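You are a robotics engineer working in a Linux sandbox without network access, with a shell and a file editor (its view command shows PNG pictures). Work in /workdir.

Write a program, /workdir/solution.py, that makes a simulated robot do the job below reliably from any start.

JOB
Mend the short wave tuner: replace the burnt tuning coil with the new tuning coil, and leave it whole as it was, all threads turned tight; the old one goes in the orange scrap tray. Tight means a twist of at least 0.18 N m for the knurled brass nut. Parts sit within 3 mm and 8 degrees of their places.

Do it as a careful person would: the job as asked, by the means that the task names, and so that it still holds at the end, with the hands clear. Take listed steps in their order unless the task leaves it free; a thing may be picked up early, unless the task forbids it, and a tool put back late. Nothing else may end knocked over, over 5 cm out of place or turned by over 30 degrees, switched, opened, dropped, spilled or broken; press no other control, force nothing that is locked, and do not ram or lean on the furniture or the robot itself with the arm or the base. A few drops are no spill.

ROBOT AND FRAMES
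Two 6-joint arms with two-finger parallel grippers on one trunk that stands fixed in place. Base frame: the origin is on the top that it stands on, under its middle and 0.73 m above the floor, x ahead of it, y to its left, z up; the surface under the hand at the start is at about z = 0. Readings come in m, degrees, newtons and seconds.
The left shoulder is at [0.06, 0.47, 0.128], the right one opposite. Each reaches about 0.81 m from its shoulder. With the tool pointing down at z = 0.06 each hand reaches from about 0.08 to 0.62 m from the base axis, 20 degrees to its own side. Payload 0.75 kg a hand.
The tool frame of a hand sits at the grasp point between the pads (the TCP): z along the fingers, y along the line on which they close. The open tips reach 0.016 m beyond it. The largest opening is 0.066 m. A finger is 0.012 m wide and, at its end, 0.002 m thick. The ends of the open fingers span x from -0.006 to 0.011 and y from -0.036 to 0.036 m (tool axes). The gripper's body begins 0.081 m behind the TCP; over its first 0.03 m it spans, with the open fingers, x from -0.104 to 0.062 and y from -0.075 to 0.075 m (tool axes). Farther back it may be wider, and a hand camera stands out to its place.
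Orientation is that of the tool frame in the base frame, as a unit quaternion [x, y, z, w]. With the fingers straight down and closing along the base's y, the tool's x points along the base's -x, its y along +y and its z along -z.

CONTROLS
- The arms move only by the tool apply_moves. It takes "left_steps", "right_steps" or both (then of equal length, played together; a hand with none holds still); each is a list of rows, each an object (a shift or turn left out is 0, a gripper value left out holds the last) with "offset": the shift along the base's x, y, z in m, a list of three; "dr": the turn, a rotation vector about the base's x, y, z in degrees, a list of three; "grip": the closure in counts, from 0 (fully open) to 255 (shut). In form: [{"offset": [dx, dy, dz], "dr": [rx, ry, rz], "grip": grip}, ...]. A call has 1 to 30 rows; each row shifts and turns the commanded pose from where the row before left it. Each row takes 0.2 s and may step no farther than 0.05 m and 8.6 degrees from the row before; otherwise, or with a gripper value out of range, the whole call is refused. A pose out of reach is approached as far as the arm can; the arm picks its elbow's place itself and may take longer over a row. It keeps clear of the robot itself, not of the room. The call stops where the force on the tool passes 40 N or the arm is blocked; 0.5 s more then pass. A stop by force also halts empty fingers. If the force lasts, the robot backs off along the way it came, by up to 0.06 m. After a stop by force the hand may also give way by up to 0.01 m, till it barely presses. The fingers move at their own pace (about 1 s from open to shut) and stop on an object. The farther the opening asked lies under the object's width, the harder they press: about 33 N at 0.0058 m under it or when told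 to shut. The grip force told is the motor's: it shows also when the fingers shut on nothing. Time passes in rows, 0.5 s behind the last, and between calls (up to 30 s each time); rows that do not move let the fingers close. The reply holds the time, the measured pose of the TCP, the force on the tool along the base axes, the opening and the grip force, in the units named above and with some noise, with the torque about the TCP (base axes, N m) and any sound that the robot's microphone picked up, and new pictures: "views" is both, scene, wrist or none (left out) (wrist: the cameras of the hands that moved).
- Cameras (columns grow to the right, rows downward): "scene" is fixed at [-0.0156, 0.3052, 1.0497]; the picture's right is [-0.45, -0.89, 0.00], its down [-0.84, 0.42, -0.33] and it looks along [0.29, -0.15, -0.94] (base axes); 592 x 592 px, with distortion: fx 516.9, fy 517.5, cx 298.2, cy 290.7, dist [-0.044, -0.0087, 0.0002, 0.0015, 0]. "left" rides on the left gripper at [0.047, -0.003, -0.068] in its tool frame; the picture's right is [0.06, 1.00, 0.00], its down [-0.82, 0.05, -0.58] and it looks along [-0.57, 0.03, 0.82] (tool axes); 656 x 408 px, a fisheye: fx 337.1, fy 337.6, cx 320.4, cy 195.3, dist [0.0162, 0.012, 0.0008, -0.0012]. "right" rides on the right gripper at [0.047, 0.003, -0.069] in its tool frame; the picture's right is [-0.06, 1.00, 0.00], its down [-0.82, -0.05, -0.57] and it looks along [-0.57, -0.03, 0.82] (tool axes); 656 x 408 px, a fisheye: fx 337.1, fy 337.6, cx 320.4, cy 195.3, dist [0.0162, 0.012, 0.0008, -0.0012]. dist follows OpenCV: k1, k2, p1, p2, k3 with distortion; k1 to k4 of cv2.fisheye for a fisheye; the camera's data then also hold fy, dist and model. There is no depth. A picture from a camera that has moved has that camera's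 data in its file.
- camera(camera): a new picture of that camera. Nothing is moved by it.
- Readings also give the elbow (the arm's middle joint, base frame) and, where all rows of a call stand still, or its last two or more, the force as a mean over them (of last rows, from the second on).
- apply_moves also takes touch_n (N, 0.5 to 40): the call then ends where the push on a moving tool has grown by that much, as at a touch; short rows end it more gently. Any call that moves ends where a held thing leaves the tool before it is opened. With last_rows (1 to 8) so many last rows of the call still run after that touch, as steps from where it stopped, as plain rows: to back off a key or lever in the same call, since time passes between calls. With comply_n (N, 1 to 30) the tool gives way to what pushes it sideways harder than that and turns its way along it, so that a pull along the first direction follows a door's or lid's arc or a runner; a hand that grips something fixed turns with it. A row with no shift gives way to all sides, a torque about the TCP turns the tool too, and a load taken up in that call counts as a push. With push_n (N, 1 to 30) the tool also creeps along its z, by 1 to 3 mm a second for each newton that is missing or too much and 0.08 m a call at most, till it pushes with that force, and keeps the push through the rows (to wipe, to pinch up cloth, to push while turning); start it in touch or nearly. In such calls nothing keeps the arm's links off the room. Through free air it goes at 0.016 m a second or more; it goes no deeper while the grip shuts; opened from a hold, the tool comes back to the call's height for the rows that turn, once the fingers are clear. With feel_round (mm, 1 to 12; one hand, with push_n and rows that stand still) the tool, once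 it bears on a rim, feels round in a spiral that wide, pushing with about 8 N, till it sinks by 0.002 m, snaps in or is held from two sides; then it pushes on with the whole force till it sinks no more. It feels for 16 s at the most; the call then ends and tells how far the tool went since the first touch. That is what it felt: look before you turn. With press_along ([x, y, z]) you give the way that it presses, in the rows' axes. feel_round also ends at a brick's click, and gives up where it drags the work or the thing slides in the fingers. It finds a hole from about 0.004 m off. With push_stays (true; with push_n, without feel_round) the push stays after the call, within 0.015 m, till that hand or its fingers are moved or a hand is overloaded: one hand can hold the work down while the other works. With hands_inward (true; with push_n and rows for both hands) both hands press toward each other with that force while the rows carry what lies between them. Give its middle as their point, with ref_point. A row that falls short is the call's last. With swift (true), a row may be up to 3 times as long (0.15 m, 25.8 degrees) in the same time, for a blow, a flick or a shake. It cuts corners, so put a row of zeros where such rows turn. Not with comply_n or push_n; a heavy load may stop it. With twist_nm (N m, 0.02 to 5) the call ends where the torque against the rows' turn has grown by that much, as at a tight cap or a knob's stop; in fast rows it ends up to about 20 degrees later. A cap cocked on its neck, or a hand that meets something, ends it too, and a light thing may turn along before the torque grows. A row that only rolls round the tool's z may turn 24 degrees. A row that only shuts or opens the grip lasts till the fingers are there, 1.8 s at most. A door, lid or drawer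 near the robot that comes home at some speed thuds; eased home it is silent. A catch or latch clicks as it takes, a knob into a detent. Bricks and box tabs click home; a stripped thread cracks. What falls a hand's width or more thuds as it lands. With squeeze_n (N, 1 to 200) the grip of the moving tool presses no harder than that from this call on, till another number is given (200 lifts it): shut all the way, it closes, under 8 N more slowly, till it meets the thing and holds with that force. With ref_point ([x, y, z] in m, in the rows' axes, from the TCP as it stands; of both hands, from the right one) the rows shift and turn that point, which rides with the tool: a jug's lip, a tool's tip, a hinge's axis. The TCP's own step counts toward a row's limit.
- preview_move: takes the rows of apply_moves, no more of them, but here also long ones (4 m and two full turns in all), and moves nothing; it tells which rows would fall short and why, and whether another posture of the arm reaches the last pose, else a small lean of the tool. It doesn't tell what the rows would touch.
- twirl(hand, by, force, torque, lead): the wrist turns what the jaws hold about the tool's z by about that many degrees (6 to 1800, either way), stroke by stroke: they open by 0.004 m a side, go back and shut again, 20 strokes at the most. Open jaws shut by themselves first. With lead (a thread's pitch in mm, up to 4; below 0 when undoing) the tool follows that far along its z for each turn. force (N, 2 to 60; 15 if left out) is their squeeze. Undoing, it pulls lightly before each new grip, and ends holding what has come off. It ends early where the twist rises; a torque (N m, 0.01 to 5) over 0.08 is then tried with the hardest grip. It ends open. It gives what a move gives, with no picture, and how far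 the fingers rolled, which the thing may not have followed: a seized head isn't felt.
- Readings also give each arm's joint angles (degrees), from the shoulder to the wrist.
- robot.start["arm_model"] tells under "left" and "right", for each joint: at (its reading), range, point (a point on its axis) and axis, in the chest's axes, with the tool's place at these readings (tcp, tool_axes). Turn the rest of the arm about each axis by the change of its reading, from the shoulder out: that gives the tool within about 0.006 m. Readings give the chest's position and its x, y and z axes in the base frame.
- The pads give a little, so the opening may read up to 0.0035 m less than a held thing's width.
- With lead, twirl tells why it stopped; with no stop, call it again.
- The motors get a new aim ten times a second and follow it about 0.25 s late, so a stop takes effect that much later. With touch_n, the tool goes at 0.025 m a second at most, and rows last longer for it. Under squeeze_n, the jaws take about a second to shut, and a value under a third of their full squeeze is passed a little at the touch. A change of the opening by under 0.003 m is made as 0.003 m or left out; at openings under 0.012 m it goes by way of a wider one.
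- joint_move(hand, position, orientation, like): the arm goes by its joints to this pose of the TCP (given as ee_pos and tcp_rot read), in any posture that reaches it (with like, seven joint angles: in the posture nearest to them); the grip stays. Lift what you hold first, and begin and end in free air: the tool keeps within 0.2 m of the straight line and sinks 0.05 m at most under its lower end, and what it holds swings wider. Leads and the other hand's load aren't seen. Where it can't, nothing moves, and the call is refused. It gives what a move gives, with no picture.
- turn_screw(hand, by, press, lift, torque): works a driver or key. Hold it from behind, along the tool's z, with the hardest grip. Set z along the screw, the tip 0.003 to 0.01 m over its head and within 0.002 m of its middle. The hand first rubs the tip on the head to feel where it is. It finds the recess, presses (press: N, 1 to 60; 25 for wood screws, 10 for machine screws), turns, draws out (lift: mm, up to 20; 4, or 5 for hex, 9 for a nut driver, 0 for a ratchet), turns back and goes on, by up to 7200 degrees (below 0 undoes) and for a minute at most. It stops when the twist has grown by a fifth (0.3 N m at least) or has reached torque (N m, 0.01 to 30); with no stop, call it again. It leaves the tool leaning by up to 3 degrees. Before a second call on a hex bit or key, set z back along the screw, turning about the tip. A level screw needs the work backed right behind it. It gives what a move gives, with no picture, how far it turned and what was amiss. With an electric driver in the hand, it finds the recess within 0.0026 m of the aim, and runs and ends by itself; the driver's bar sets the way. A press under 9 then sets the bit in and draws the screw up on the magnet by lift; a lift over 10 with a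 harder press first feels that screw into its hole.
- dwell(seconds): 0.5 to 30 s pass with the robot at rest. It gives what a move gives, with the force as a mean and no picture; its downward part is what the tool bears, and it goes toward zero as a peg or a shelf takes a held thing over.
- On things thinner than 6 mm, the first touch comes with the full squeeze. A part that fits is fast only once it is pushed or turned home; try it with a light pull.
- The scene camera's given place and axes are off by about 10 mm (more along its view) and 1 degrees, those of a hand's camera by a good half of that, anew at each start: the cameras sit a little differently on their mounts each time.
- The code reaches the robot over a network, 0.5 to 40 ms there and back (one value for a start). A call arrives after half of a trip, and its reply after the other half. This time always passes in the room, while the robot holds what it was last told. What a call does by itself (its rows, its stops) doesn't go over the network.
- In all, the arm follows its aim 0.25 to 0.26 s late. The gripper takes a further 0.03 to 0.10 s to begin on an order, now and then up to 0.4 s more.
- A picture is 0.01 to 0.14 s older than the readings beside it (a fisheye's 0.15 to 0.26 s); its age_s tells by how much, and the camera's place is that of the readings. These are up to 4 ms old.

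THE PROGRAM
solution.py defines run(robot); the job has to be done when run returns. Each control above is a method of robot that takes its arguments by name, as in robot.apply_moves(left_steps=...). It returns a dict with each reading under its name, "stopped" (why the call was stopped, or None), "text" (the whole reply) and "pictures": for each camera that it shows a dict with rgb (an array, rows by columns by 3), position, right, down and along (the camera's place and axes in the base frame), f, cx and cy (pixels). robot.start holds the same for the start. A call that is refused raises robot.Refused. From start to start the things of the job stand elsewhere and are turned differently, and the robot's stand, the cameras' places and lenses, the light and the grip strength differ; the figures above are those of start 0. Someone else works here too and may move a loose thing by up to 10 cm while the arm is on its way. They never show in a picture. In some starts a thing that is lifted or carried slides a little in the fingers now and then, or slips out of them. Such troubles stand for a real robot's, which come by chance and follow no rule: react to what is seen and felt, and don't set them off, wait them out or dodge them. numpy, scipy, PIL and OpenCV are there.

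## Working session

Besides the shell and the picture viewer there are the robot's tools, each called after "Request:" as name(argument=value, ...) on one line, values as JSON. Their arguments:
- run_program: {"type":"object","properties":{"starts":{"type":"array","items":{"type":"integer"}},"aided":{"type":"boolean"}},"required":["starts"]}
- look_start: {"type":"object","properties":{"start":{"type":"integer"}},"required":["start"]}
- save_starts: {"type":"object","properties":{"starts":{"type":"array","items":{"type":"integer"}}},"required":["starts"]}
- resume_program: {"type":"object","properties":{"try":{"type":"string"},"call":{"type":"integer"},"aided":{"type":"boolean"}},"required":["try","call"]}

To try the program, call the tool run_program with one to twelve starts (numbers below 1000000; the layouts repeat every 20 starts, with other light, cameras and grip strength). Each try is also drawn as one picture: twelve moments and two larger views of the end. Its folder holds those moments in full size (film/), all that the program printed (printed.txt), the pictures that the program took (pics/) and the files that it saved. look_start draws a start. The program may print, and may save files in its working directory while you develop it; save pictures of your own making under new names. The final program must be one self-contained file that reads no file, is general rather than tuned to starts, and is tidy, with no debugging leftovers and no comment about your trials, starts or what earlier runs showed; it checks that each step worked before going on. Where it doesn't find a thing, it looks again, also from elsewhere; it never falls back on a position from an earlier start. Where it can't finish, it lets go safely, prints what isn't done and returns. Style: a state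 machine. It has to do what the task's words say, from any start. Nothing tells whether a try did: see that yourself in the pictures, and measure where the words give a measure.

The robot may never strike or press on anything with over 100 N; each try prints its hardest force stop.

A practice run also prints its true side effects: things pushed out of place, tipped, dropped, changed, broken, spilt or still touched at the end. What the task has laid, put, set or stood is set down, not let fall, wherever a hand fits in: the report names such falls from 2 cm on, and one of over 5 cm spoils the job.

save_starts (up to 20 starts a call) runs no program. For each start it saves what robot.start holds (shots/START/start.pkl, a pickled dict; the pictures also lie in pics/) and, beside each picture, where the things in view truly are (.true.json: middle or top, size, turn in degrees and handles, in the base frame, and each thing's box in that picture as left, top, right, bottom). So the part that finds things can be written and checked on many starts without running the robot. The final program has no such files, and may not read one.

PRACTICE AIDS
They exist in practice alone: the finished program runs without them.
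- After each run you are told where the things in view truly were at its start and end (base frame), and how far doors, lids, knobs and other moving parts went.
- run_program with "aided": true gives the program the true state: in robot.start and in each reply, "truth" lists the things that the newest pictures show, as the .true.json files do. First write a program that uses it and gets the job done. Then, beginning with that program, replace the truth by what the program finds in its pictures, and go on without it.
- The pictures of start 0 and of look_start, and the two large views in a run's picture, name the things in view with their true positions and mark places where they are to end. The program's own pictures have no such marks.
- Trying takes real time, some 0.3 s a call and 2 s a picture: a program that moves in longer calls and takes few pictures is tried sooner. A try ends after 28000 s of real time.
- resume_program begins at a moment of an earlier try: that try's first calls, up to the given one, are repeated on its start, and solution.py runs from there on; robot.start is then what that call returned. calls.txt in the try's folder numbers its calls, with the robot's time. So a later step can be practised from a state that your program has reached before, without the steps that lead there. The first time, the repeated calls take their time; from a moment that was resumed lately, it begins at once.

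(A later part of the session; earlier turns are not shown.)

```bash
cd /workdir; cat dev/p3_vision.py
```

```text
# ---------------------------------------------------------------- pictures

BOARD_COLOUR = np.array([0.49, 0.645, 0.765], np.float32)
SWELLING = 0.4  # pixels
# A finger's outline from its far edge over the tip to its near edge; y counts from the pad.
FINGER = np.array([[-18.5, 4.74, -30], [-1.28, -0.14, 16.43], [8.83, 0.14, 17.11], [15.65, 18.3, -20]]) * MM

# Points on a thing's outline, the outline's direction, the way out of the thing, and a
# test of the colours inside and outside.
Edges = namedtuple("Edges", "points along outward test")
Fit = namedtuple("Fit", "pose information found share")
NO_FIT = Fit(None, None, 0, 0.0)


def camera_pose(picture):
    axes = np.transpose([picture["right"], picture["down"], picture["along"]])
    return Pose(picture["position"], Rotation.from_matrix(axes).as_matrix())


def blueness(colour):
    return (colour[..., 2] - colour[..., 0]) / (colour.sum(-1) + 0.05)


def greenness(colour):
    return (colour[..., 1] - (colour[..., 0] + colour[..., 2]) / 2) / (colour.sum(-1) + 0.05)


def brightness(colour):
    return colour.mean(-1)


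def finger_outline(width, side):
    return (FINGER + Y * width / 2) * [1, side, 1]


class View:
    """A hand camera's picture, balanced by the board's blue, and the camera's pose."""

    def __init__(self, picture, arm, gain=None):
        self.arm, self.q, self.width = arm, arm.q, arm.width
        self.focal = np.array([picture["f"], picture["fy"]])
        self.centre = np.array([picture["cx"], picture["cy"]])
        self.lens = np.r_[np.array(picture["dist"])[3::-1], 1]
        image = picture["rgb"].astype(np.float32) / 255
        self.size = np.array(image.shape[1::-1])
        self.gain = self.balance(image, gain)
        self.image = image * self.gain
        self.covered = np.zeros(image.shape[:2], np.uint8)
        self.place()

    @staticmethod
    def balance(image, before):
        colours = cv2.blur(image, (5, 5))[::3, ::3].reshape(-1, 3)
        blue = blueness(colours)
        least = max(0.05, 0.6 * np.percentile(blue, 95))
        board = colours[(blue > least) & (brightness(colours) > 0.25)]
        if before is not None and len(board) < 0.06 * len(colours):
            return before
        return BOARD_COLOUR / np.median(board, 0) if len(board) else np.ones(3, np.float32)

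    def place(self):
        """Takes the camera's pose, and what the fingers hide, from the arm's calibration."""
        self.tool = self.arm.true_chain(self.q)[0]
        self.pose = self.tool @ self.arm.mount
        self.hidden = self.covered.copy()
        for side in (1, -1):
            far, tip, near, back = self.tool @ finger_outline(self.width, side)
            shares = np.linspace(0, 1, 12)[:, None]
            rim = self.project(np.vstack([tip + (far - tip) * 1.8 * shares[::-1], near + (back - near) * 1.75 * shares]))
            outer = 2 * self.size[0] * np.sign(rim[-1, 0] - rim[12, 0])
            rim = np.vstack([rim, rim[-1] + [outer, 0], rim[-1] + [outer, 2000], rim[0] + [0, 2000]])
            cv2.fillPoly(self.hidden, [rim.round().astype(np.int32)], 1)
        self.hidden = cv2.dilate(self.hidden, np.ones((7, 7), np.uint8))

    def cover(self, points):
        """Counts what lies behind the hull of these points as hidden."""
        cv2.fillConvexPoly(self.covered, cv2.convexHull(self.project(points).round().astype(np.int32)), 1)
        self.place()

    def uncover(self):
        self.covered[:] = 0
        self.place()

    def project(self, points):
        local = (points - self.pose.p) @ self.pose.R
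        off_axis = norm(local[..., :2]) + 1e-12
        angle = np.arctan2(off_axis, local[..., 2])
        radius = angle * np.polyval(self.lens, np.minimum(angle, 1.6) ** 2)
        return local[..., :2] * (radius / off_axis)[..., None] * self.focal + self.centre

    def rays(self, pixels):
        flat = (pixels - self.centre) / self.focal
        radius = angle = norm(flat) + 1e-12
        for _ in range(6):
            angle = radius / np.polyval(self.lens, angle ** 2)
        local = np.concatenate([flat * (np.sin(angle) / radius)[..., None], np.cos(angle)[..., None]], -1)
        return local @ self.pose.R.T

    def at_height(self, pixels, z):
        rays = self.rays(pixels)
        return self.pose.p + rays * ((z - self.pose.p[2]) / np.minimum(rays[..., 2], -0.02))[..., None]

    def reach(self, point, doubt):
        """How many pixels a search has to cover for a thing at `point` with this covariance."""
        return max(7.0, 1.5 * np.sqrt(np.trace(doubt[:3, :3])) * self.focal[0] / norm(point - self.pose.p))

    def shows(self, pixels, hiding=True):
        inside = ((pixels > 3) & (pixels < self.size - 4)).all(-1)
        if hiding:
            index = np.clip(pixels, 0, self.size - 1).astype(int)
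            inside &= self.hidden[index[..., 1], index[..., 0]] == 0
        return inside

    def colours(self, pixels):
        flat = np.asarray(pixels, np.float32).reshape(len(pixels), -1, 2)
        sampled = cv2.remap(self.image, flat, None, cv2.INTER_LINEAR, borderMode=cv2.BORDER_REPLICATE)
        return sampled.reshape(pixels.shape[:-1] + (3,))

    def crossings(self, pixels, normals, reach, test):
        """Offsets along the normals at which edges pass `test`; infinite where there is none."""
        offsets = np.arange(-reach - 3, reach + 3.01, 0.5)
        lines = pixels[:, None] + offsets[:, None] * normals[:, None]
        aside = 1.2 * (normals[:, ::-1] * [1, -1])[:, None]
        colours = (self.colours(lines - aside) + self.colours(lines) + self.colours(lines + aside)) / 3
        slope = norm(gaussian_filter1d(colours, 1.5, axis=1, order=1))
        before, after = np.roll(slope, 1, 1), np.roll(slope, -1, 1)
        peaks = (slope >= before) & (slope > after) & (slope > 0.008) & (np.abs(offsets) <= reach)
        peaks &= slope > 0.6 * cv2.dilate(slope, np.ones((1, 11), np.uint8))
        peaks &= test(np.roll(colours, 5, 1), np.roll(colours, -5, 1))
        finer = 0.25 * (before - after) / np.minimum(before - 2 * slope + after, -1e-9)
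        return np.where(peaks, offsets + finer, np.inf)


def measure(view, outline, pose, reach, hiding):
    """For each outline point in sight: how a move or a swelling shifts it, and the edges near it."""
    rows, offsets = [np.zeros((0, 7))], [np.zeros((0, int(4 * reach) + 13))]
    for edges in outline(pose.inv() @ view.pose.p):
        points = pose @ edges.points
        pixels = view.project(points)
        seen = view.shows(pixels, hiding)
        if not seen.any():
            continue
        points, pixels = points[seen], pixels[seen]
        slopes = np.stack([view.project(points + 1e-5 * e) - pixels for e in np.eye(3)], -1) / 1e-5
        along, outward = (np.einsum("nij,nj->ni", slopes, v[seen] @ pose.R.T) for v in (edges.along, edges.outward))
        normals = unit(along[:, ::-1] * [1, -1])
        normals *= np.sign((normals * outward).sum(1))[:, None]
        pull = np.einsum("ni,nij->nj", normals, slopes)
        rows.append(np.c_[pull, cross(points - pose.p, pull), np.ones(len(pull))])
        offsets.append(view.crossings(pixels, normals, reach, edges.test))
    return np.vstack(rows), np.vstack(offsets)


def fit(view, outline, guess, doubt, reach, hiding=True):
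    """The pose near `guess` (covariance `doubt`) at which an outline lies on the picture's edges.

    Blur and glare make things look a little larger or smaller; that swelling is fitted too.
    """
    pose, swelling, prior = guess, 0.0, block_diag(np.linalg.inv(doubt), SWELLING ** -2)
    for reach in [r for r in (48, 32, 20, 12, 7, 4) if r <= reach] + [3, 3]:
        rows, offsets = measure(view, outline, pose, reach, hiding)
        change, noise = np.r_[np.zeros(6), swelling], max(0.6, reach / 6)
        for scale in np.geomspace(reach * 0.7, max(0.8, reach / 5), 6):
            misses = offsets - (rows @ change)[:, None]
            misses = np.clip(misses[np.arange(len(rows)), np.abs(misses).argmin(1)], -1e3, 1e3)
            weights = 1 / (1 + (misses / scale) ** 2) ** 2 / noise ** 2
            information = rows.T @ (rows * weights[:, None])
            change += np.linalg.solve(information + prior,
                                      rows.T @ (weights * misses) - prior @ (np.r_[pose.change_from(guess), 0] + change))
        pose, swelling = pose.moved(change[:6]), change[6]
    found = int((np.abs(misses) < 1.2).sum())
    lost = np.outer(information[6, :6], information[6, :6]) / (information + prior)[6, 6]
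    return Fit(pose, information[:6, :6] - lost, found, found / max(len(rows), 1))


def match(view, outline, pose, shifts, depth):
    """Scores each shift of a thing from `pose` by the colours `depth` inside and outside its outline."""
    score = np.zeros(len(shifts))
    for edges in outline(pose.inv() @ view.pose.p):
        if len(edges.points):
            points, along, outward = pose @ edges.points[::2], edges.along[::2] @ pose.R.T, edges.outward[::2] @ pose.R.T
            across = unit(cross(along, points - view.pose.p))
            across *= depth * np.sign((across * outward).sum(1))[:, None]
            inside, outside = (view.project(points + side * across + shifts[:, None]) for side in (-1, 1))
            passed = edges.test(view.colours(inside), view.colours(outside))
            score += ((view.shows(inside) & view.shows(outside)) * (passed - 0.25)).sum(1)
    return score


def merit(found):
    return found.found * found.share


def best_fit(view, outline, guesses, shifts, depth, doubt, keep=4):
    """The best fit from the `keep` most promising of the guesses, each tried at all shifts."""
    scores = [match(view, outline, guess, shifts, depth) for guess in guesses]
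    ranked = sorted(zip(scores, guesses), key=lambda pair: -pair[0].max())[:keep]
    starts = [guess + shifts[score.argmax()] for score, guess in ranked]
    fits = [fit(view, outline, start, doubt, view.reach(start.p, spread(depth, 0))) for start in starts]
    return max(fits, key=merit)


def grid(u, v, count):
    steps = np.arange(-count, count + 1)
    return (steps[:, None, None] * u + steps[:, None] * v).reshape(-1, 3)


def segment(a, b, outward, test, step=4 * MM):
    count = max(2, int(norm(b - a) / step))
    points = a + (np.arange(count)[:, None] + 0.5) / count * (b - a)
    return Edges(points, np.tile(unit(b - a), (count, 1)), np.tile(outward, (count, 1)), test)


def ring(radius, z, test, count=48):
    angles = np.arange(count) * 2 * np.pi / count
    outward = np.stack([np.cos(angles), np.sin(angles), 0 * angles], 1)
    return Edges(radius * outward + Z * z, cross(Z, outward), outward, test)


def only(edges, keep):
    return Edges(edges.points[keep], edges.along[keep], edges.outward[keep], edges.test)


def half_ring(eye, radius, z, test, near, count=48):
    """The half of a cylinder's rim that faces the eye, or the other half."""
    edges = ring(radius, z, test, count)
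    facing = (unit(eye[:2] - edges.points[:, :2]) * edges.outward[:, :2]).sum(1)
    return only(edges, facing > 0.12 if near else facing < -0.12)


def flanks(eye, radius, low, high, test, step=2 * MM):
    """The two straight sides of a cylinder round the z axis."""
    if norm(eye[:2]) < 1.05 * radius:
        return []
    aside = np.arccos(radius / norm(eye[:2]))
    outwards = [level(heading(eye) + side * aside) for side in (1, -1)]
    return [segment(radius * o + Z * low, radius * o + Z * high, o, test, step) for o in outwards]


def seam(eye, radius, z, outward, test):
    """The visible half of a circle on a cylinder's side."""
    edges = half_ring(eye, radius, z, test, True)
    return edges._replace(outward=np.tile(outward, (len(edges.points), 1)))


def cylinder_outline(eye, radius, low, high, test, step=2 * MM):
    """The silhouette of a cylinder round the z axis: its top end, its bottom end and its sides."""
    rims = [half_ring(eye, radius, z, test, False) if (eye[2] - z) * way > 0 else seam(eye, radius, z, way * Z, test)
            for z, way in ((high, 1), (low, -1))]
    return rims + flanks(eye, radius, low, high, test, step)


def box_outline(eye, low, high, rounding, test):
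    """The silhouette of a box with rounded edges."""
    low, high, edges = low + rounding, high - rounding, []
    for k, s, t in product(range(3), (-1, 1), (-1, 1)):
        i, j = (k + 1) % 3, (k + 2) % 3
        a = low.copy()
        a[i], a[j] = (high if s > 0 else low)[i], (high if t > 0 else low)[j]
        sight = eye - a
        if (sight[i] * s > rounding) != (sight[j] * t > rounding):
            along = np.eye(3)[k]
            outward = unit(cross(along, sight))
            outward *= np.sign(outward[i] * s + outward[j] * t)
            a += rounding * outward
            edges.append(segment(a, a + along * (high - low), outward, test))
    return edges
```

```bash
cd /workdir; cat dev/p4_things.py
```

```text
# ---------------------------------------------------------------- the things

# The tuner's frame has its origin under the rod, at the height of the base frame.
BOARD_TOP, TRAY_FLOOR, DECK, ROD_TOP = 0.010, 0.014, 0.056, 0.141
ROD_RADIUS = 2.9 * MM
CAPACITOR = np.array([[-0.025, 0.08, DECK], [0.035, 0.12, 0.094]])


def is_board(colour):
    return blueness(colour) > 0.1


def is_case(colour):
    return (np.abs(blueness(colour) - 0.03) < 0.045) & (np.abs(brightness(colour) - 0.45) < 0.22)


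def is_brass(colour):
    return (blueness(colour) < -0.08) & (greenness(colour) > 0.022)


def is_orange(colour):
    return (blueness(colour) < -0.22) & (greenness(colour) < -0.01)


def is_wood(colour):
    return (np.abs(blueness(colour) + 0.17) < 0.1) & (np.abs(greenness(colour) - 0.005) < 0.022)


def is_pale(colour):
    return (np.abs(blueness(colour)) < 0.075) & (brightness(colour) > 0.5)


def is_burnt(colour):
    return (brightness(colour) < 0.33 + 0.2 * (blueness(colour) < -0.03)) & (np.abs(blueness(colour) + 0.06) < 0.11)


def is_metal(colour):
    return (np.abs(blueness(colour) - 0.02) < 0.09) & (brightness(colour) > 0.33)


def ends(colour):
    """The test for an edge at which a colour ends."""
    return lambda inside, outside: colour(inside) & ~colour(outside)


def meets(colour, other):
    return lambda inside, outside: colour(inside) & other(outside)


def pale_edge(inside, outside):
    return is_pale(inside) & (norm(inside - outside) > 0.16)


def flange_edge(inside, outside):
    return pale_edge(inside, outside) | is_metal(inside) & is_board(outside)


def winding_edge(inside, outside):
    return (blueness(inside) < -0.06) & (blueness(outside) > blueness(inside) + 0.12)


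def hole_edge(inside, outside):
    return is_metal(inside) & ((brightness(outside) < 0.7 * brightness(inside)) | is_brass(outside))


def finger_edge(inside, outside):
    return (brightness(inside) < 0.33) & (brightness(outside) > brightness(inside) + 0.12)


def fingers(width):
    def outline(eye):
        edges = []
        for side in (1, -1):
            corners = finger_outline(width, side)
            for a, b in zip(corners, corners[1:]):
                edges.append(segment(a + 0.07 * (b - a), b - 0.07 * (b - a), a + b - 2 * corners.mean(0),
                                     finger_edge, 1.5 * MM))
        return edges
    return outline


def thread_edge(inside, outside):
    return is_brass(inside) & (norm(inside - outside) > 0.07)


def faces(eye, z, way):
    """Whether the eye looks on to an end face at height z that is turned `way`, up or down."""
    return way * (eye[2] - z) > 0.25 * norm(eye)


def bore(radius, z, test):
    rim = ring(radius, z, test, 20)
    return rim._replace(outward=-rim.outward)


def hole(eye, radius=3.66 * MM, test=hole_edge):
    """The rim of the bore in a part's top face."""
    return [bore(radius, 0.0, test)] if faces(eye, 0.0, 1) else []


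class Block:
    """A box that stands on the board."""

    def __init__(self, name, colour, low, high, rounding, test):
        self.name, self.colour, self.rounding, self.test = name, colour, rounding, test
        self.low, self.high = np.array(low), np.array(high)
        self.size = min(self.high[:2] - self.low[:2]) / 2
        self.doubt = spread([self.size / 5, self.size / 5, 3 * MM], [1 * DEG, 1 * DEG, 8 * DEG])

    def outline(self, eye):
        return box_outline(eye, self.low, self.high, self.rounding, self.test)

    def solid(self, pose):
        return Box(pose, self.low, self.high)

    def rests(self, view, pixel, ground):
        """The poses in which the thing would show at `pixel`."""
        middle = view.at_height(pixel, self.high[2]) - Z * self.high[2]
        centred = Pose((self.low + self.high) * [-0.5, -0.5, 0])
        return [upright(middle, yaw) @ centred for yaw in np.arange(-90, 270, 12) * DEG]


class Part:
    """A round part; its frame lies in the middle of its top face, with z out of that face.

    The rod enters its bore at the depth `mouth`.  Laid on the rod, its top comes
    to the height `loose`, and pressed or screwed down to the height `home`.
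    """

    pins, squeeze = 0.0, 200
    doubt = spread([4 * MM, 4 * MM, 2.5 * MM], [1.5 * DEG, 1.5 * DEG, 8 * DEG])

    def __init__(self):
        self.size = self.radius
        self.length = self.height + self.pins

    def solid(self, pose):
        return Cylinder(pose, self.radius, -self.length, 0)

    def surface(self, pose):
        """Points all over the part."""
        depths = np.linspace(0, self.length, 2 + int(self.length / 0.02))
        return pose @ np.vstack([ring(r, -depth, None, count).points for depth in depths
                                 for r, count in ((self.radius, 16), (self.radius / 2, 4))])

    def grasp(self, tilt, beyond):
        """The tool's pose in the part's frame, with the grip point `beyond` the tool's centre."""
        return pointing(-Z * self.grip_depth, 0.0, tilt) @ Pose(-Z * beyond)

    def standing(self, place):
        return Pose(place + Z * self.length)

    def middle(self, pose):
        return pose @ (-Z * self.length / 2)

    def flipped(self, pose):
        return pose @ Pose(-Z * self.height, turn(Y * np.pi))

    def lying(self, place, way):
        """The part on its side over `place`, with its top towards the heading `way`."""
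        return Pose(place + Z * self.radius + level(way) * self.length / 2, turn(Z * way) @ turn(Y * np.pi / 2))

    def rests(self, view, pixel, ground):
        """The poses in which the part would show at `pixel`."""
        top, side = (view.at_height(pixel, ground + rise) - Z * rise for rise in (self.length, self.radius))
        return ([self.standing(top), Pose(top, turn(Y * np.pi))]
                + [self.lying(side, way) for way in np.arange(0, 360, 15) * DEG])


class Nut(Part):
    name, colour = "nut", staticmethod(is_brass)
    radius, height, grip_depth, beyonds = 12.6 * MM, 13 * MM, 5 * MM, (12 * MM,)
    mouth, home, loose = 13 * MM, ROD_TOP, ROD_TOP + 5.5 * MM

    def outline(self, eye):
        edges = cylinder_outline(eye, self.radius, -9.8 * MM, 0, ends(is_brass)) + hole(eye, 3.2 * MM, thread_edge)
        if faces(eye, -self.height, -1):
            edges += [bore(3.2 * MM, -self.height, thread_edge), ring(8.6 * MM, -self.height, meets(is_brass, is_brass), 32)]
        return edges


class Can(Part):
    name, colour = "can", staticmethod(is_pale)
    radius, height, grip_depth, beyonds = 26.05 * MM, 72 * MM, 20 * MM, (7 * MM,)
    mouth, home, loose, squeeze = 2 * MM, 0.128, 0.128, 14

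    def outline(self, eye):
        edges = cylinder_outline(eye, self.radius, -self.height, 0, meets(is_metal, is_board), 5 * MM)
        if eye[2] > 0.15 * norm(eye):
            edges[0] = ring(self.radius, 0, pale_edge, 64)
        return edges + hole(eye)


class Coil(Part):
    radius, height, grip_depth, beyonds = 16 * MM, 52 * MM, 19 * MM, (7 * MM, 11 * MM, 14 * MM)
    mouth, home, loose, pins = 52 * MM, 0.118, 0.126, 8 * MM


class NewCoil(Coil):
    name, colour = "new coil", staticmethod(is_orange)

    def outline(self, eye):
        first, last, joint = -12 * MM, -44 * MM, meets(is_pale, is_orange)
        return (cylinder_outline(eye, self.radius, -self.height, 0, flange_edge)[:2] + hole(eye)
                + flanks(eye, self.radius, first, 0, flange_edge) + flanks(eye, self.radius, -self.height, last, flange_edge)
                + flanks(eye, self.radius + 0.3 * MM, last, first, winding_edge)
                + [seam(eye, self.radius, first, -Z, joint), seam(eye, self.radius, last, Z, joint)])


class BurntCoil(Coil):
    name, colour = "burnt coil", staticmethod(is_burnt)

    def outline(self, eye):
        return cylinder_outline(eye, self.radius, -self.height, 0, ends(is_burnt))


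NUT, CAN, NEW, BURNT = Nut(), Can(), NewCoil(), BurntCoil()
TUNER = Block("tuner", is_case, (-0.06, -0.055, 0.016), (0.06, 0.135, DECK), 4 * MM, meets(is_case, is_board))
TRAY = Block("scrap tray", is_orange, (-0.05, -0.065, BOARD_TOP), (0.05, 0.065, 0.04), 4 * MM, ends(is_orange))
STAND = Block("coil stand", is_wood, (-0.025, -0.025, BOARD_TOP), (0.025, 0.025, 0.02), 0.5 * MM, ends(is_wood))


def rod_outline(eye, low):
    """The rod from its chamfered tip down to the height `low`."""
    high = ROD_TOP - 1.8 * MM
    return (flanks(eye, ROD_RADIUS, low, high, ends(is_brass), max(0.8 * MM, (high - low) / 20))
            + [half_ring(eye, 1.9 * MM, ROD_TOP, ends(is_brass), False, 20)])


def stripe_heading(view, pose):
    """The heading of the red stripe on a coil's top face, which lies over its pins; or None."""
    angles, radii = np.arange(0, 360) * DEG, np.linspace(6, 13, 8) * MM
    flat = radii[:, None] * np.stack([np.cos(angles), np.sin(angles), 0 * angles], 1)[:, None]
    pixels = view.project(upright(pose.p) @ flat)
    colours = view.colours(pixels)
    redness = np.where(view.shows(pixels) & ~is_brass(colours), -greenness(colours) - blueness(colours) / 3, np.nan)
    redness = np.nan_to_num(redness - np.nanmedian(redness)).mean(1)
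    profile = gaussian_filter1d(redness[:180] + redness[180:], 3, mode="wrap")
    weights = np.maximum(profile - profile.max() / 2, 0)
    return np.angle(weights @ np.exp(2j * angles[:180])) / 2 if profile.max() > 0.04 else None


def patches(view, thing, count=5):
    """Pixels in the middle of patches that have about the thing's colour and size."""
    mask = thing.colour(cv2.blur(view.image, (3, 3))).astype(np.uint8)
    mask = cv2.morphologyEx(mask, cv2.MORPH_CLOSE, np.ones((5, 5), np.uint8)) * (view.hidden == 0)
    depth = cv2.distanceTransform(np.pad(mask, 1), cv2.DIST_L2, 5)[1:-1, 1:-1]
    peaks = (depth > 2.5) & (depth == cv2.dilate(depth, np.ones((15, 15), np.uint8)))
    pixels = np.argwhere(peaks)[:, ::-1].astype(float)
    places = view.at_height(pixels, 0.03)
    sizes = depth[peaks] * norm(places - view.pose.p) / view.focal[0] / thing.size
    chosen = []
    for k in np.argsort(np.abs(sizes - 0.9)):
        apart = all(norm(places[k] - places[other]) > 1.3 * thing.size for other in chosen)
        if apart and 0.25 < sizes[k] < 2.2 and norm(places[k] - view.pose.p) < 0.6:
            chosen.append(k)
    return pixels[chosen[:count]]


def search(view, thing, outline, guesses, doubt):
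    """The best fit of a thing at or near one of the guessed poses, which may be far off."""
    step = max(2.5 * MM, thing.size / 6)
    return best_fit(view, outline, guesses, grid(X * step, Y * step, int(thing.size / step)), step, doubt)
```

```bash
cd /workdir; cat dev/p5_survey.py dev/p6_room.py dev/p7_bench.py
```

```text
# ---------------------------------------------------------------- calibration

PICTURE_NOISE = spread(0.2 * MM, 0.06 * DEG)


class Survey:
    """A Kalman filter for where the tuner stands and how far the arms' readings are off."""

    def __init__(self, robot):
        self.robot = robot
        self.tuner, self.knows_tuner = Pose(), False
        self.covariance = np.diag(np.r_[ERROR_SIZES, ERROR_SIZES, 0, 0, 0] ** 2)
        self.last_posture = {arm: arm.q for arm in robot.arms}

    def own(self, arm):
        first = len(ERROR_SIZES) * self.robot.arms.index(arm)
        return np.arange(first, first + len(ERROR_SIZES))

    def loosen(self, shift=3 * MM, angle=2 * DEG):
        """Allows for the tuner having been moved."""
        self.covariance[-3:, -3:] += np.diag([shift, shift, angle]) ** 2

    def slopes(self, view, point, of_fingers=False):
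        """How the unknowns move a sighted pose away from where it is expected."""
        rows = np.zeros((6, len(self.covariance)))
        rows[:, self.own(view.arm)] = view.arm.sensitivity(view.q, point)
        if of_fingers:
            rows[:, self.own(view.arm)[:-6]] = 0
        else:
            rows[[0, 1, 5], [-3, -2, -1]] = -1
        return rows

    def note(self, view, found, of_fingers=False):
        """Takes in one sighting, unless it is far from all that is known."""
        to_camera = lever(found.pose.p - view.pose.p)
        noise = np.linalg.inv(found.information / 3 + np.eye(6)) + to_camera @ PICTURE_NOISE @ to_camera.T
        relative, taken = view.pose.inv() @ found.pose, np.zeros(len(self.covariance))
        for attempt in range(3):
            seen = view.pose @ relative
            rows = self.slopes(view, seen.p, of_fingers)
            miss = (view.tool if of_fingers else self.tuner).change_from(seen) + rows @ taken
            weight = np.linalg.inv(rows @ self.covariance @ rows.T + noise)
            if attempt == 0 and miss @ weight @ miss > 60:
                return False
            gain = self.covariance @ rows.T @ weight
            step, taken = gain @ miss - taken, gain @ miss
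            for arm in self.robot.arms:
                arm.errors = arm.errors + step[self.own(arm)]
            self.tuner = self.tuner.moved(np.r_[step[-3:-1], 0, 0, 0, step[-1]])
            view.place()
        self.covariance -= gain @ rows @ self.covariance
        self.covariance = (self.covariance + self.covariance.T) / 2
        return True

    def see_fingers(self, view):
        found = fit(view, fingers(view.width), view.tool, spread(5 * MM, 0.5 * DEG), 32, hiding=False)
        return found.share > 0.4 and self.note(view, found, of_fingers=True)

    def doubt(self, view, point):
        """Covariance of the tuner's pose, at `point`, as this view's camera would see it."""
        rows = self.slopes(view, point)
        rows[:, -3:] = lever(point - self.tuner.p) @ rows[:, -3:]
        return rows @ self.covariance @ rows.T

    def drift(self, view):
        """Allows for the readings' errors changing a little with the posture."""
        drifting = self.own(view.arm)[:9]
        travel = min(norm(view.q - self.last_posture[view.arm]), 2.0)
        self.covariance[drifting, drifting] += travel * (0.03 * ERROR_SIZES[:9]) ** 2
        self.last_posture[view.arm] = view.q

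    def see_tuner(self, view, outline):
        """Fits the tuner's outline near its known place and takes in the result."""
        doubt = 4 * self.doubt(view, self.tuner.p) + spread(1 * MM, 0.4 * DEG)
        found = fit(view, outline, self.tuner, doubt, view.reach(self.tuner.p + Z * DECK, doubt))
        return found.found >= 25 and found.share > 0.45 and self.note(view, found)

    def find_tuner(self, view, outline):
        """Searches the whole view for the tuner and takes it to stand where it shows."""
        guesses = [guess for pixel in patches(view, TUNER, 3) for guess in TUNER.rests(view, pixel, 0.0)]
        if self.knows_tuner:
            guesses = [guess for guess in guesses if guess.R[:, 0] @ self.tuner.R[:, 0] > 0.3]
        if not guesses:
            return False
        found = search(view, TUNER, outline, guesses, 4 * self.doubt(view, guesses[0].p) + TUNER.doubt)
        if found.found < 70 or found.share < 0.5:
            return False
        self.tuner, self.knows_tuner = upright(found.pose.p * [1, 1, 0], heading(found.pose.R[:, 0])), True
        self.loosen(0.05, 20 * DEG)
        return self.note(view, found)


# ---------------------------------------------------------------- free space

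# Spheres (x, y, z, radius) that cover a finger, y counted from its pad, and the rest of a hand.
FINGER_SPHERES = np.array([[1, 1.5, 14, 3], [6, 1.5, 14, 3], [-1, 3, 6, 4], [6, 3, 6, 4], [-3, 4, -3, 5], [7, 4, -3, 5],
                           [-8, 8, -18, 9], [9, 8, -18, 9], [-12, 15, -42, 15], [15, 15, -42, 15],
                           [0, 20, -68, 22]]) * MM
HAND_SPHERES = np.array([[0, -58, -95, 23], [0, -29, -95, 24], [0, 0, -95, 24], [0, 29, -95, 24], [0, 58, -95, 23],
                         [51, 0, -75, 18], [32, 0, -100, 20], [-58, 0, -120, 27], [-88, 8, -120, 27],
                         [-88, -8, -120, 27], [0, 0, -135, 40], [0, 0, -200, 40]]) * MM

Box = namedtuple("Box", "pose low high")
Cylinder = namedtuple("Cylinder", "pose radius low high")


def distance(solid, points):
    """How far the points are outside a box or cylinder; negative inside."""
    local = (points - solid.pose.p) @ solid.pose.R
    if isinstance(solid, Box):
        beyond = np.maximum(solid.low - local, local - solid.high)
    else:
        beyond = np.stack([norm(local[:, :2]) - solid.radius,
                           np.maximum(solid.low - local[:, 2], local[:, 2] - solid.high)], 1)
    return norm(np.maximum(beyond, 0)) + np.minimum(beyond.max(1), 0)


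def finger_spheres(width):
    finger = FINGER_SPHERES + [0, width / 2, 0, 0]
    return np.vstack([finger, finger * [1, -1, 1, 1]])


def hand_spheres(arm):
    """Spheres that cover the hand as it is now, and what it holds."""
    load = arm.held.part.surface(arm.held.grasp.inv()) if arm.held else np.zeros((0, 3))
    return np.vstack([finger_spheres(arm.width), HAND_SPHERES, np.c_[load, np.zeros(len(load))]])


def cloud(arm, postures, spheres):
    """The hand's spheres and the forearm's, in the base frame, at all the postures."""
    rows = []
    for q in postures:
        tool, joints, _ = arm.true_chain(q)
        rows += [np.c_[tool @ spheres[:, :3], spheres[:, 3]], np.c_[np.linspace(joints[4], joints[2], 6)[1:], [0.04] * 5]]
    return np.vstack(rows)


def hand_cloud(arm, poses, width):
    return cloud(arm, arm.postures(poses), np.vstack([finger_spheres(width), HAND_SPHERES]))


def cloud_gap(one, other):
    return (cdist(one[:, :3], other[:, :3]) - one[:, 3:] - other[:, 3]).min()


def clearance(arm, postures, spheres, solids, other=None):
    """The least gap, over the postures, between the arm and the solids or the other arm."""
    swept = cloud(arm, postures, spheres)
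    gaps = [(distance(solid, swept[:, :3]) - swept[:, 3]).min() for solid in solids]
    if other is not None:
        gaps.append(cloud_gap(swept, cloud(other, [other.q], hand_spheres(other))) - 0.012)
    return min(gaps)


def route(arm, goal, solids, other, margin=0.015):
    """Postures that lead to posture `goal` over all solids, lifted no higher than needed; or None."""
    spheres = hand_spheres(arm)
    ends = clearance(arm, [arm.q, goal], spheres, solids, other)
    lift = np.array([0, -1, 0, 0, 0.7, 0]) * DEG
    for first, second in sorted(product((0, 5, 11, 19, 30), repeat=2), key=sum):
        corners = [arm.q, arm.q + first * lift, goal + second * lift, goal]
        path = [q for a, b in zip(corners, corners[1:]) if (a != b).any()
                for q in np.linspace(a, b, 2 + int(np.abs((b - a) * [2, 2, 1.5, 1, 1, 0.5]).max() / (4 * DEG)))[1:]]
        path = np.clip(path or [goal], *arm.limits.T)
        if clearance(arm, path, spheres, solids, other) >= min(margin, ends - 1 * MM):
            return list(path)
    return None


def strain_of(arm, poses, width, solids):
    """How awkward a row of nearby tool poses is for the arm; infinite if it is impossible."""
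    if poses[0].axis[2] > -0.42:
        return np.inf
    postures = arm.postures(poses)
    ease = min(arm.ease(q) for q in postures)
    if ease < 1 * DEG:
        return np.inf
    finger_gap, hand_gap = (clearance(arm, postures, spheres, solids) for spheres in (finger_spheres(width), HAND_SPHERES))
    if finger_gap < 0.7 * MM or hand_gap < 4 * MM:
        return np.inf
    lacks = np.maximum([(14 * DEG - ease) / (8 * DEG), (20 * MM - hand_gap) / (12 * MM), (3 * MM - finger_gap) / (2 * MM)], 0)
    return lacks @ lacks + 0.3 * (postures[0][5] / np.pi) ** 2 + 0.15 * postures[0][3] ** 2


# ---------------------------------------------------------------- the bench

Hold = namedtuple("Hold", "part grasp")


def load_pose(arm):
    return arm.tool @ arm.held.grasp.inv()


def convincing(found):
    return found.found >= 28 and found.share > 0.5


def plausible(found):
    return found.found >= 22 and found.share > (0.3 if found.found >= 50 else 0.4)


def likelier(expected, other):
    """The fit at the expected place, unless the other is clearly better."""
    return other if other.share > expected.share + 0.1 and other.found > expected.found else expected


class Bench:
    """What is known of the things on the board, and how pictures keep it up to date."""

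    def __init__(self, robot):
        self.survey = Survey(robot)
        self.on_rod = {part: part.home for part in (BURNT, CAN, NUT)}
        self.places, self.gains = {}, {}
        self.robot_posts = [Cylinder(Pose(), 0.08, 0, 1)] + [Cylinder(Pose(arm.shoulder), 0.08, -1, 0.03) for arm in robot.arms]
        self.board = np.array([[np.inf, np.inf], [-np.inf, -np.inf]])

    @property
    def tuner(self):
        return self.survey.tuner

    def pose_of(self, thing):
        return self.tuner + Z * self.on_rod[thing] if thing in self.on_rod else self.places.get(thing)

    def floor(self, places):
        """The height of the board, or of the bench in front of it."""
        return BOARD_TOP * (places[..., 0] > self.board[0, 0])

    def is_on_rod(self, pose):
        return norm((pose.p - self.tuner.p)[:2]) < 9 * MM and pose.axis[2] > 0.9

    def is_home(self, part, within=1.5 * MM):
        return abs(self.on_rod.get(part, np.inf) - part.home) < within

    def is_in_tray(self, part):
        if part not in self.places or TRAY not in self.places:
            return False
        middle = self.places[TRAY].inv() @ part.middle(self.places[part])
        return bool(((middle > TRAY.low) & (middle < TRAY.high))[:2].all())

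    def is_parked(self, part):
        return part in self.places and norm((self.tuner.inv() @ part.middle(self.places[part]))[:2] - PARKING[part]).min() < 0.02

    def forget(self, thing):
        self.on_rod.pop(thing, None)
        self.places.pop(thing, None)

    def note(self, thing, pose):
        self.forget(thing)
        if isinstance(thing, Part) and self.is_on_rod(pose):
            self.on_rod[thing] = max(pose.p[2], thing.home)
        elif isinstance(thing, Part):
            self.places[thing] = pose + Z * max(0, self.floor(thing.middle(pose)) - thing.surface(pose)[:, 2].min())
        else:
            self.places[thing] = upright(pose.p * [1, 1, 0], heading(pose.R[:, 0]))

    def solids(self, without=None):
        """All that a hand must not touch; the things behind the board count as a stepped wall."""
        near, far = min(self.board[0, 0], 0.25), np.clip(self.board[1, 0], 0.45, 0.8)
        solids = [Box(Pose(), -np.ones(3), np.array([1, 1, 0])),
                  Box(Pose(X * near), np.array([-3 * MM, -1, -1]), np.array([1, 1, BOARD_TOP])), *self.robot_posts,
                  Box(Pose(X * far), np.array([0, -1, 0]), np.array([1, 1, 0.15])),
                  Box(Pose(X * far), np.array([0.07, -1, 0]), np.array([1, 1, 0.28]))]
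        if self.survey.knows_tuner:
            solids += [TUNER.solid(self.tuner), Box(self.tuner, *CAPACITOR), Cylinder(self.tuner, ROD_RADIUS, 0, ROD_TOP)]
        for thing in [*self.on_rod, *self.places]:
            if thing is TRAY:
                for low, high in zip(TRAY.low + [[0, 0, 0], [0, 0, 0], [0, 0, 0], [0.096, 0, 0], [0, 0.126, 0]],
                                     TRAY.high - [[0, 0, 0.026], [0.096, 0, 0], [0, 0.126, 0], [0, 0, 0], [0, 0, 0]]):
                    solids.append(Box(self.places[TRAY], low, high))
            elif thing is not without:
                solids.append(thing.solid(self.pose_of(thing)))
        return solids

    def tuner_outline(self, eye):
        edges, top = TUNER.outline(eye), max([0.07, *self.on_rod.values()])
        if top < ROD_TOP - 6 * MM:
            return edges + rod_outline(eye, top + 2 * MM)
        if self.is_home(CAN):
            edges.append(ring(CAN.radius, CAN.home, pale_edge))
        if self.is_home(NUT, 0.7 * MM):
            edges.append(half_ring(eye, NUT.radius, NUT.home, ends(is_brass), False, 40))
        return edges

    def view(self, picture, arm):
        view = View(picture, arm, self.gains.get(arm))
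        self.gains[arm] = view.gain
        self.survey.drift(view)
        return view

    def see_tuner(self, view):
        """Looks for the tuner where it was, then allows for a nudge, then searches the view."""
        survey = self.survey
        if survey.knows_tuner:
            if survey.see_tuner(view, self.tuner_outline):
                return True
            survey.loosen(6 * MM, 3 * DEG)
            if survey.see_tuner(view, self.tuner_outline):
                return True
        return survey.find_tuner(view, self.tuner_outline)

    def see_board(self, view):
        mask = (is_board(cv2.blur(view.image, (5, 5))) & (view.hidden == 0)).astype(np.uint8)
        count, labels, stats, _ = cv2.connectedComponentsWithStats(cv2.erode(mask, np.ones((3, 3), np.uint8)))
        if count > 1 and stats[1:, 4].max() > 12000:
            pixels = np.argwhere(labels == 1 + stats[1:, 4].argmax())[::11, ::-1].astype(float)
            points = view.at_height(pixels, BOARD_TOP)
            near = points[norm(points - view.pose.p) < 1.8 * view.pose.p[2], :2]
            if len(near) > 100:
                low, high = np.percentile(near, [0.3, 99.7], axis=0)
                self.board = np.array([np.minimum(self.board[0], low), np.maximum(self.board[1], high)])

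    def see_hold(self, view):
        """Measures how the held part sits between the fingers, in which it may have slid or swung."""
        part, grasp = view.arm.held
        grip = grasp.inv() @ (-Z * part.grip_depth)
        to_base = np.kron(np.eye(2), view.tool.R) @ lever(grasp.inv().p - grip)
        doubt = to_base @ spread(np.array([2, 0.7, 2]) * MM, np.array([0.8, 4, 0.8]) * DEG) @ to_base.T
        found = fit(view, part.outline, load_pose(view.arm), doubt, 12)
        if found.share < 0.7:
            guesses = [view.tool @ Pose(grip, turn(Y * angle)) @ Pose(-grip) @ grasp.inv()
                       for angle in np.arange(-56, 57, 8) * DEG]
            shifts = grid(view.tool.R[:, 0] * 2.5 * MM, view.tool.axis * 2.5 * MM, int(part.length / (8 * MM)) + 2)
            found = likelier(found, best_fit(view, part.outline, guesses, shifts, 2.5 * MM, doubt))
        if plausible(found):
            view.arm.held = Hold(part, found.pose.inv() @ view.tool)
        view.cover(part.surface(load_pose(view.arm)))
        return plausible(found)

    def fit_on_rod(self, view, part):
        doubt = self.survey.doubt(view, self.pose_of(part).p) + spread([0.4 * MM, 0.4 * MM, 3 * MM], 1 * DEG)
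        heights = np.arange(part.home, ROD_TOP + part.mouth + 2 * MM, 2 * MM)
        return best_fit(view, part.outline, [self.tuner + Z * z for z in heights], np.zeros((1, 3)), 2 * MM, doubt, 3)

    def fit_in_place(self, view, thing):
        pose = self.places[thing]
        found = fit(view, thing.outline, pose, thing.doubt, view.reach(pose.p, spread(2 * MM, 0)))
        return found if found.share > 0.7 else likelier(found, search(view, thing, thing.outline, [pose], thing.doubt))

    @staticmethod
    def right_way_round(view, part, found):
        """The fit as it is, unless the part's two ends show clearly that it lies the other way round."""
        flipped = part.flipped(found.pose)
        other = fit(view, part.outline, flipped, part.doubt, view.reach(flipped.p, spread(2 * MM, 0)))
        return other if merit(other) > 1.12 * merit(found) else found

    def see(self, view, thing):
        """The thing's pose as this view shows it, at its known place or else within a push of it; or None."""
        found = (self.fit_on_rod(view, thing) if thing in self.on_rod
                 else self.fit_in_place(view, thing) if thing in self.places else NO_FIT)
        if not convincing(found):
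            guesses = [guess for guess in self.guesses(view, thing) if self.may_be_at(thing, guess.p)]
            other = search(view, thing, thing.outline, guesses, thing.doubt) if guesses else NO_FIT
            found = likelier(found, other) if convincing(other) else found
        if found.found and isinstance(thing, Part) and not self.is_on_rod(found.pose):
            found = self.right_way_round(view, thing, found)
        if not plausible(found):
            return None
        self.note(thing, found.pose)
        return self.places.get(thing, found.pose)

    def refresh(self, view, without=None):
        """Looks again at the loose things whose places are in the view."""
        for thing, pose in list(self.places.items()):
            if thing is not without and norm(pose.p - view.pose.p) < 0.4 and view.shows(view.project(pose.p), thing is not TRAY):
                self.see(view, thing)

    def guesses(self, view, thing):
        """Poses on the board, on the tuner's deck and on the rod that would suit the view."""
        for pixel in patches(view, thing):
            yield from thing.rests(view, pixel, self.floor(view.at_height(pixel, 2 * BOARD_TOP)))
            if isinstance(thing, Part):
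                on_deck = thing.rests(view, pixel, DECK)
                yield from (pose for pose in on_deck
                            if distance(TUNER.solid(self.tuner), pose.p[None] * [1, 1, 0] + Z * DECK)[0] < thing.length / 2)
        if isinstance(thing, Part):
            yield from (self.tuner + Z * z for z in np.arange(thing.home, ROD_TOP + thing.mouth + 2 * MM, 5 * MM))

    def may_be_at(self, thing, place):
        known = self.pose_of(thing)
        if known is not None and norm((place - known.p)[:2]) > 0.16:
            return False
        return bool(((place[:2] > self.board[0] - [0.1, 0.1]) & (place[:2] < self.board[1] + [0, 0.1])).all())

    def free_spots(self, part):
        """Level places near the tuner where a part would be out of the way, the best first."""
        spots = self.tuner @ np.c_[PARKING[part], np.zeros(len(PARKING[part]))]
        spots[:, 2] = self.floor(spots)
        room = max(part.radius, part.length / 2)
        on_board = ((spots[:, :2] > self.board[0] + room) & (spots[:, :2] < self.board[1] - room)).all(1)
        before_board = (spots[:, 0] < self.board[0, 0] - room - 0.01) & (norm(spots) > 0.195)
        gaps = np.min([distance(solid, spots + Z * 8 * MM) for solid in self.solids(part)[2:]], axis=0)
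        return spots[(on_board | before_board) & (gaps > room + 0.018)]


# Places to put parts aside, in the tuner's frame.  The nut goes on the bench, as the board gives under the work.
PARKING = {NUT: [(-0.185, -0.08), (-0.185, 0.08), (-0.185, -0.14), (-0.185, 0.14), (-0.185, -0.21), (-0.185, 0.21),
                 (-0.22, -0.15), (-0.22, 0.15), (-0.105, 0.06), (-0.105, -0.06)],
           CAN: [(-0.1, -0.125), (-0.1, 0.19), (-0.105, -0.09), (-0.105, 0.16), (-0.105, -0.19), (0.115, -0.10), (0.12, 0.06)],
           NEW: [(-0.06, 0.22), (0.0, 0.2), (-0.08, 0.3), (0.08, 0.22), (0.0, 0.36), (0.09, 0.32), (-0.11, 0.12),
                 (-0.03, -0.115)]}
PARKING[BURNT] = PARKING[NEW][::-1]
```

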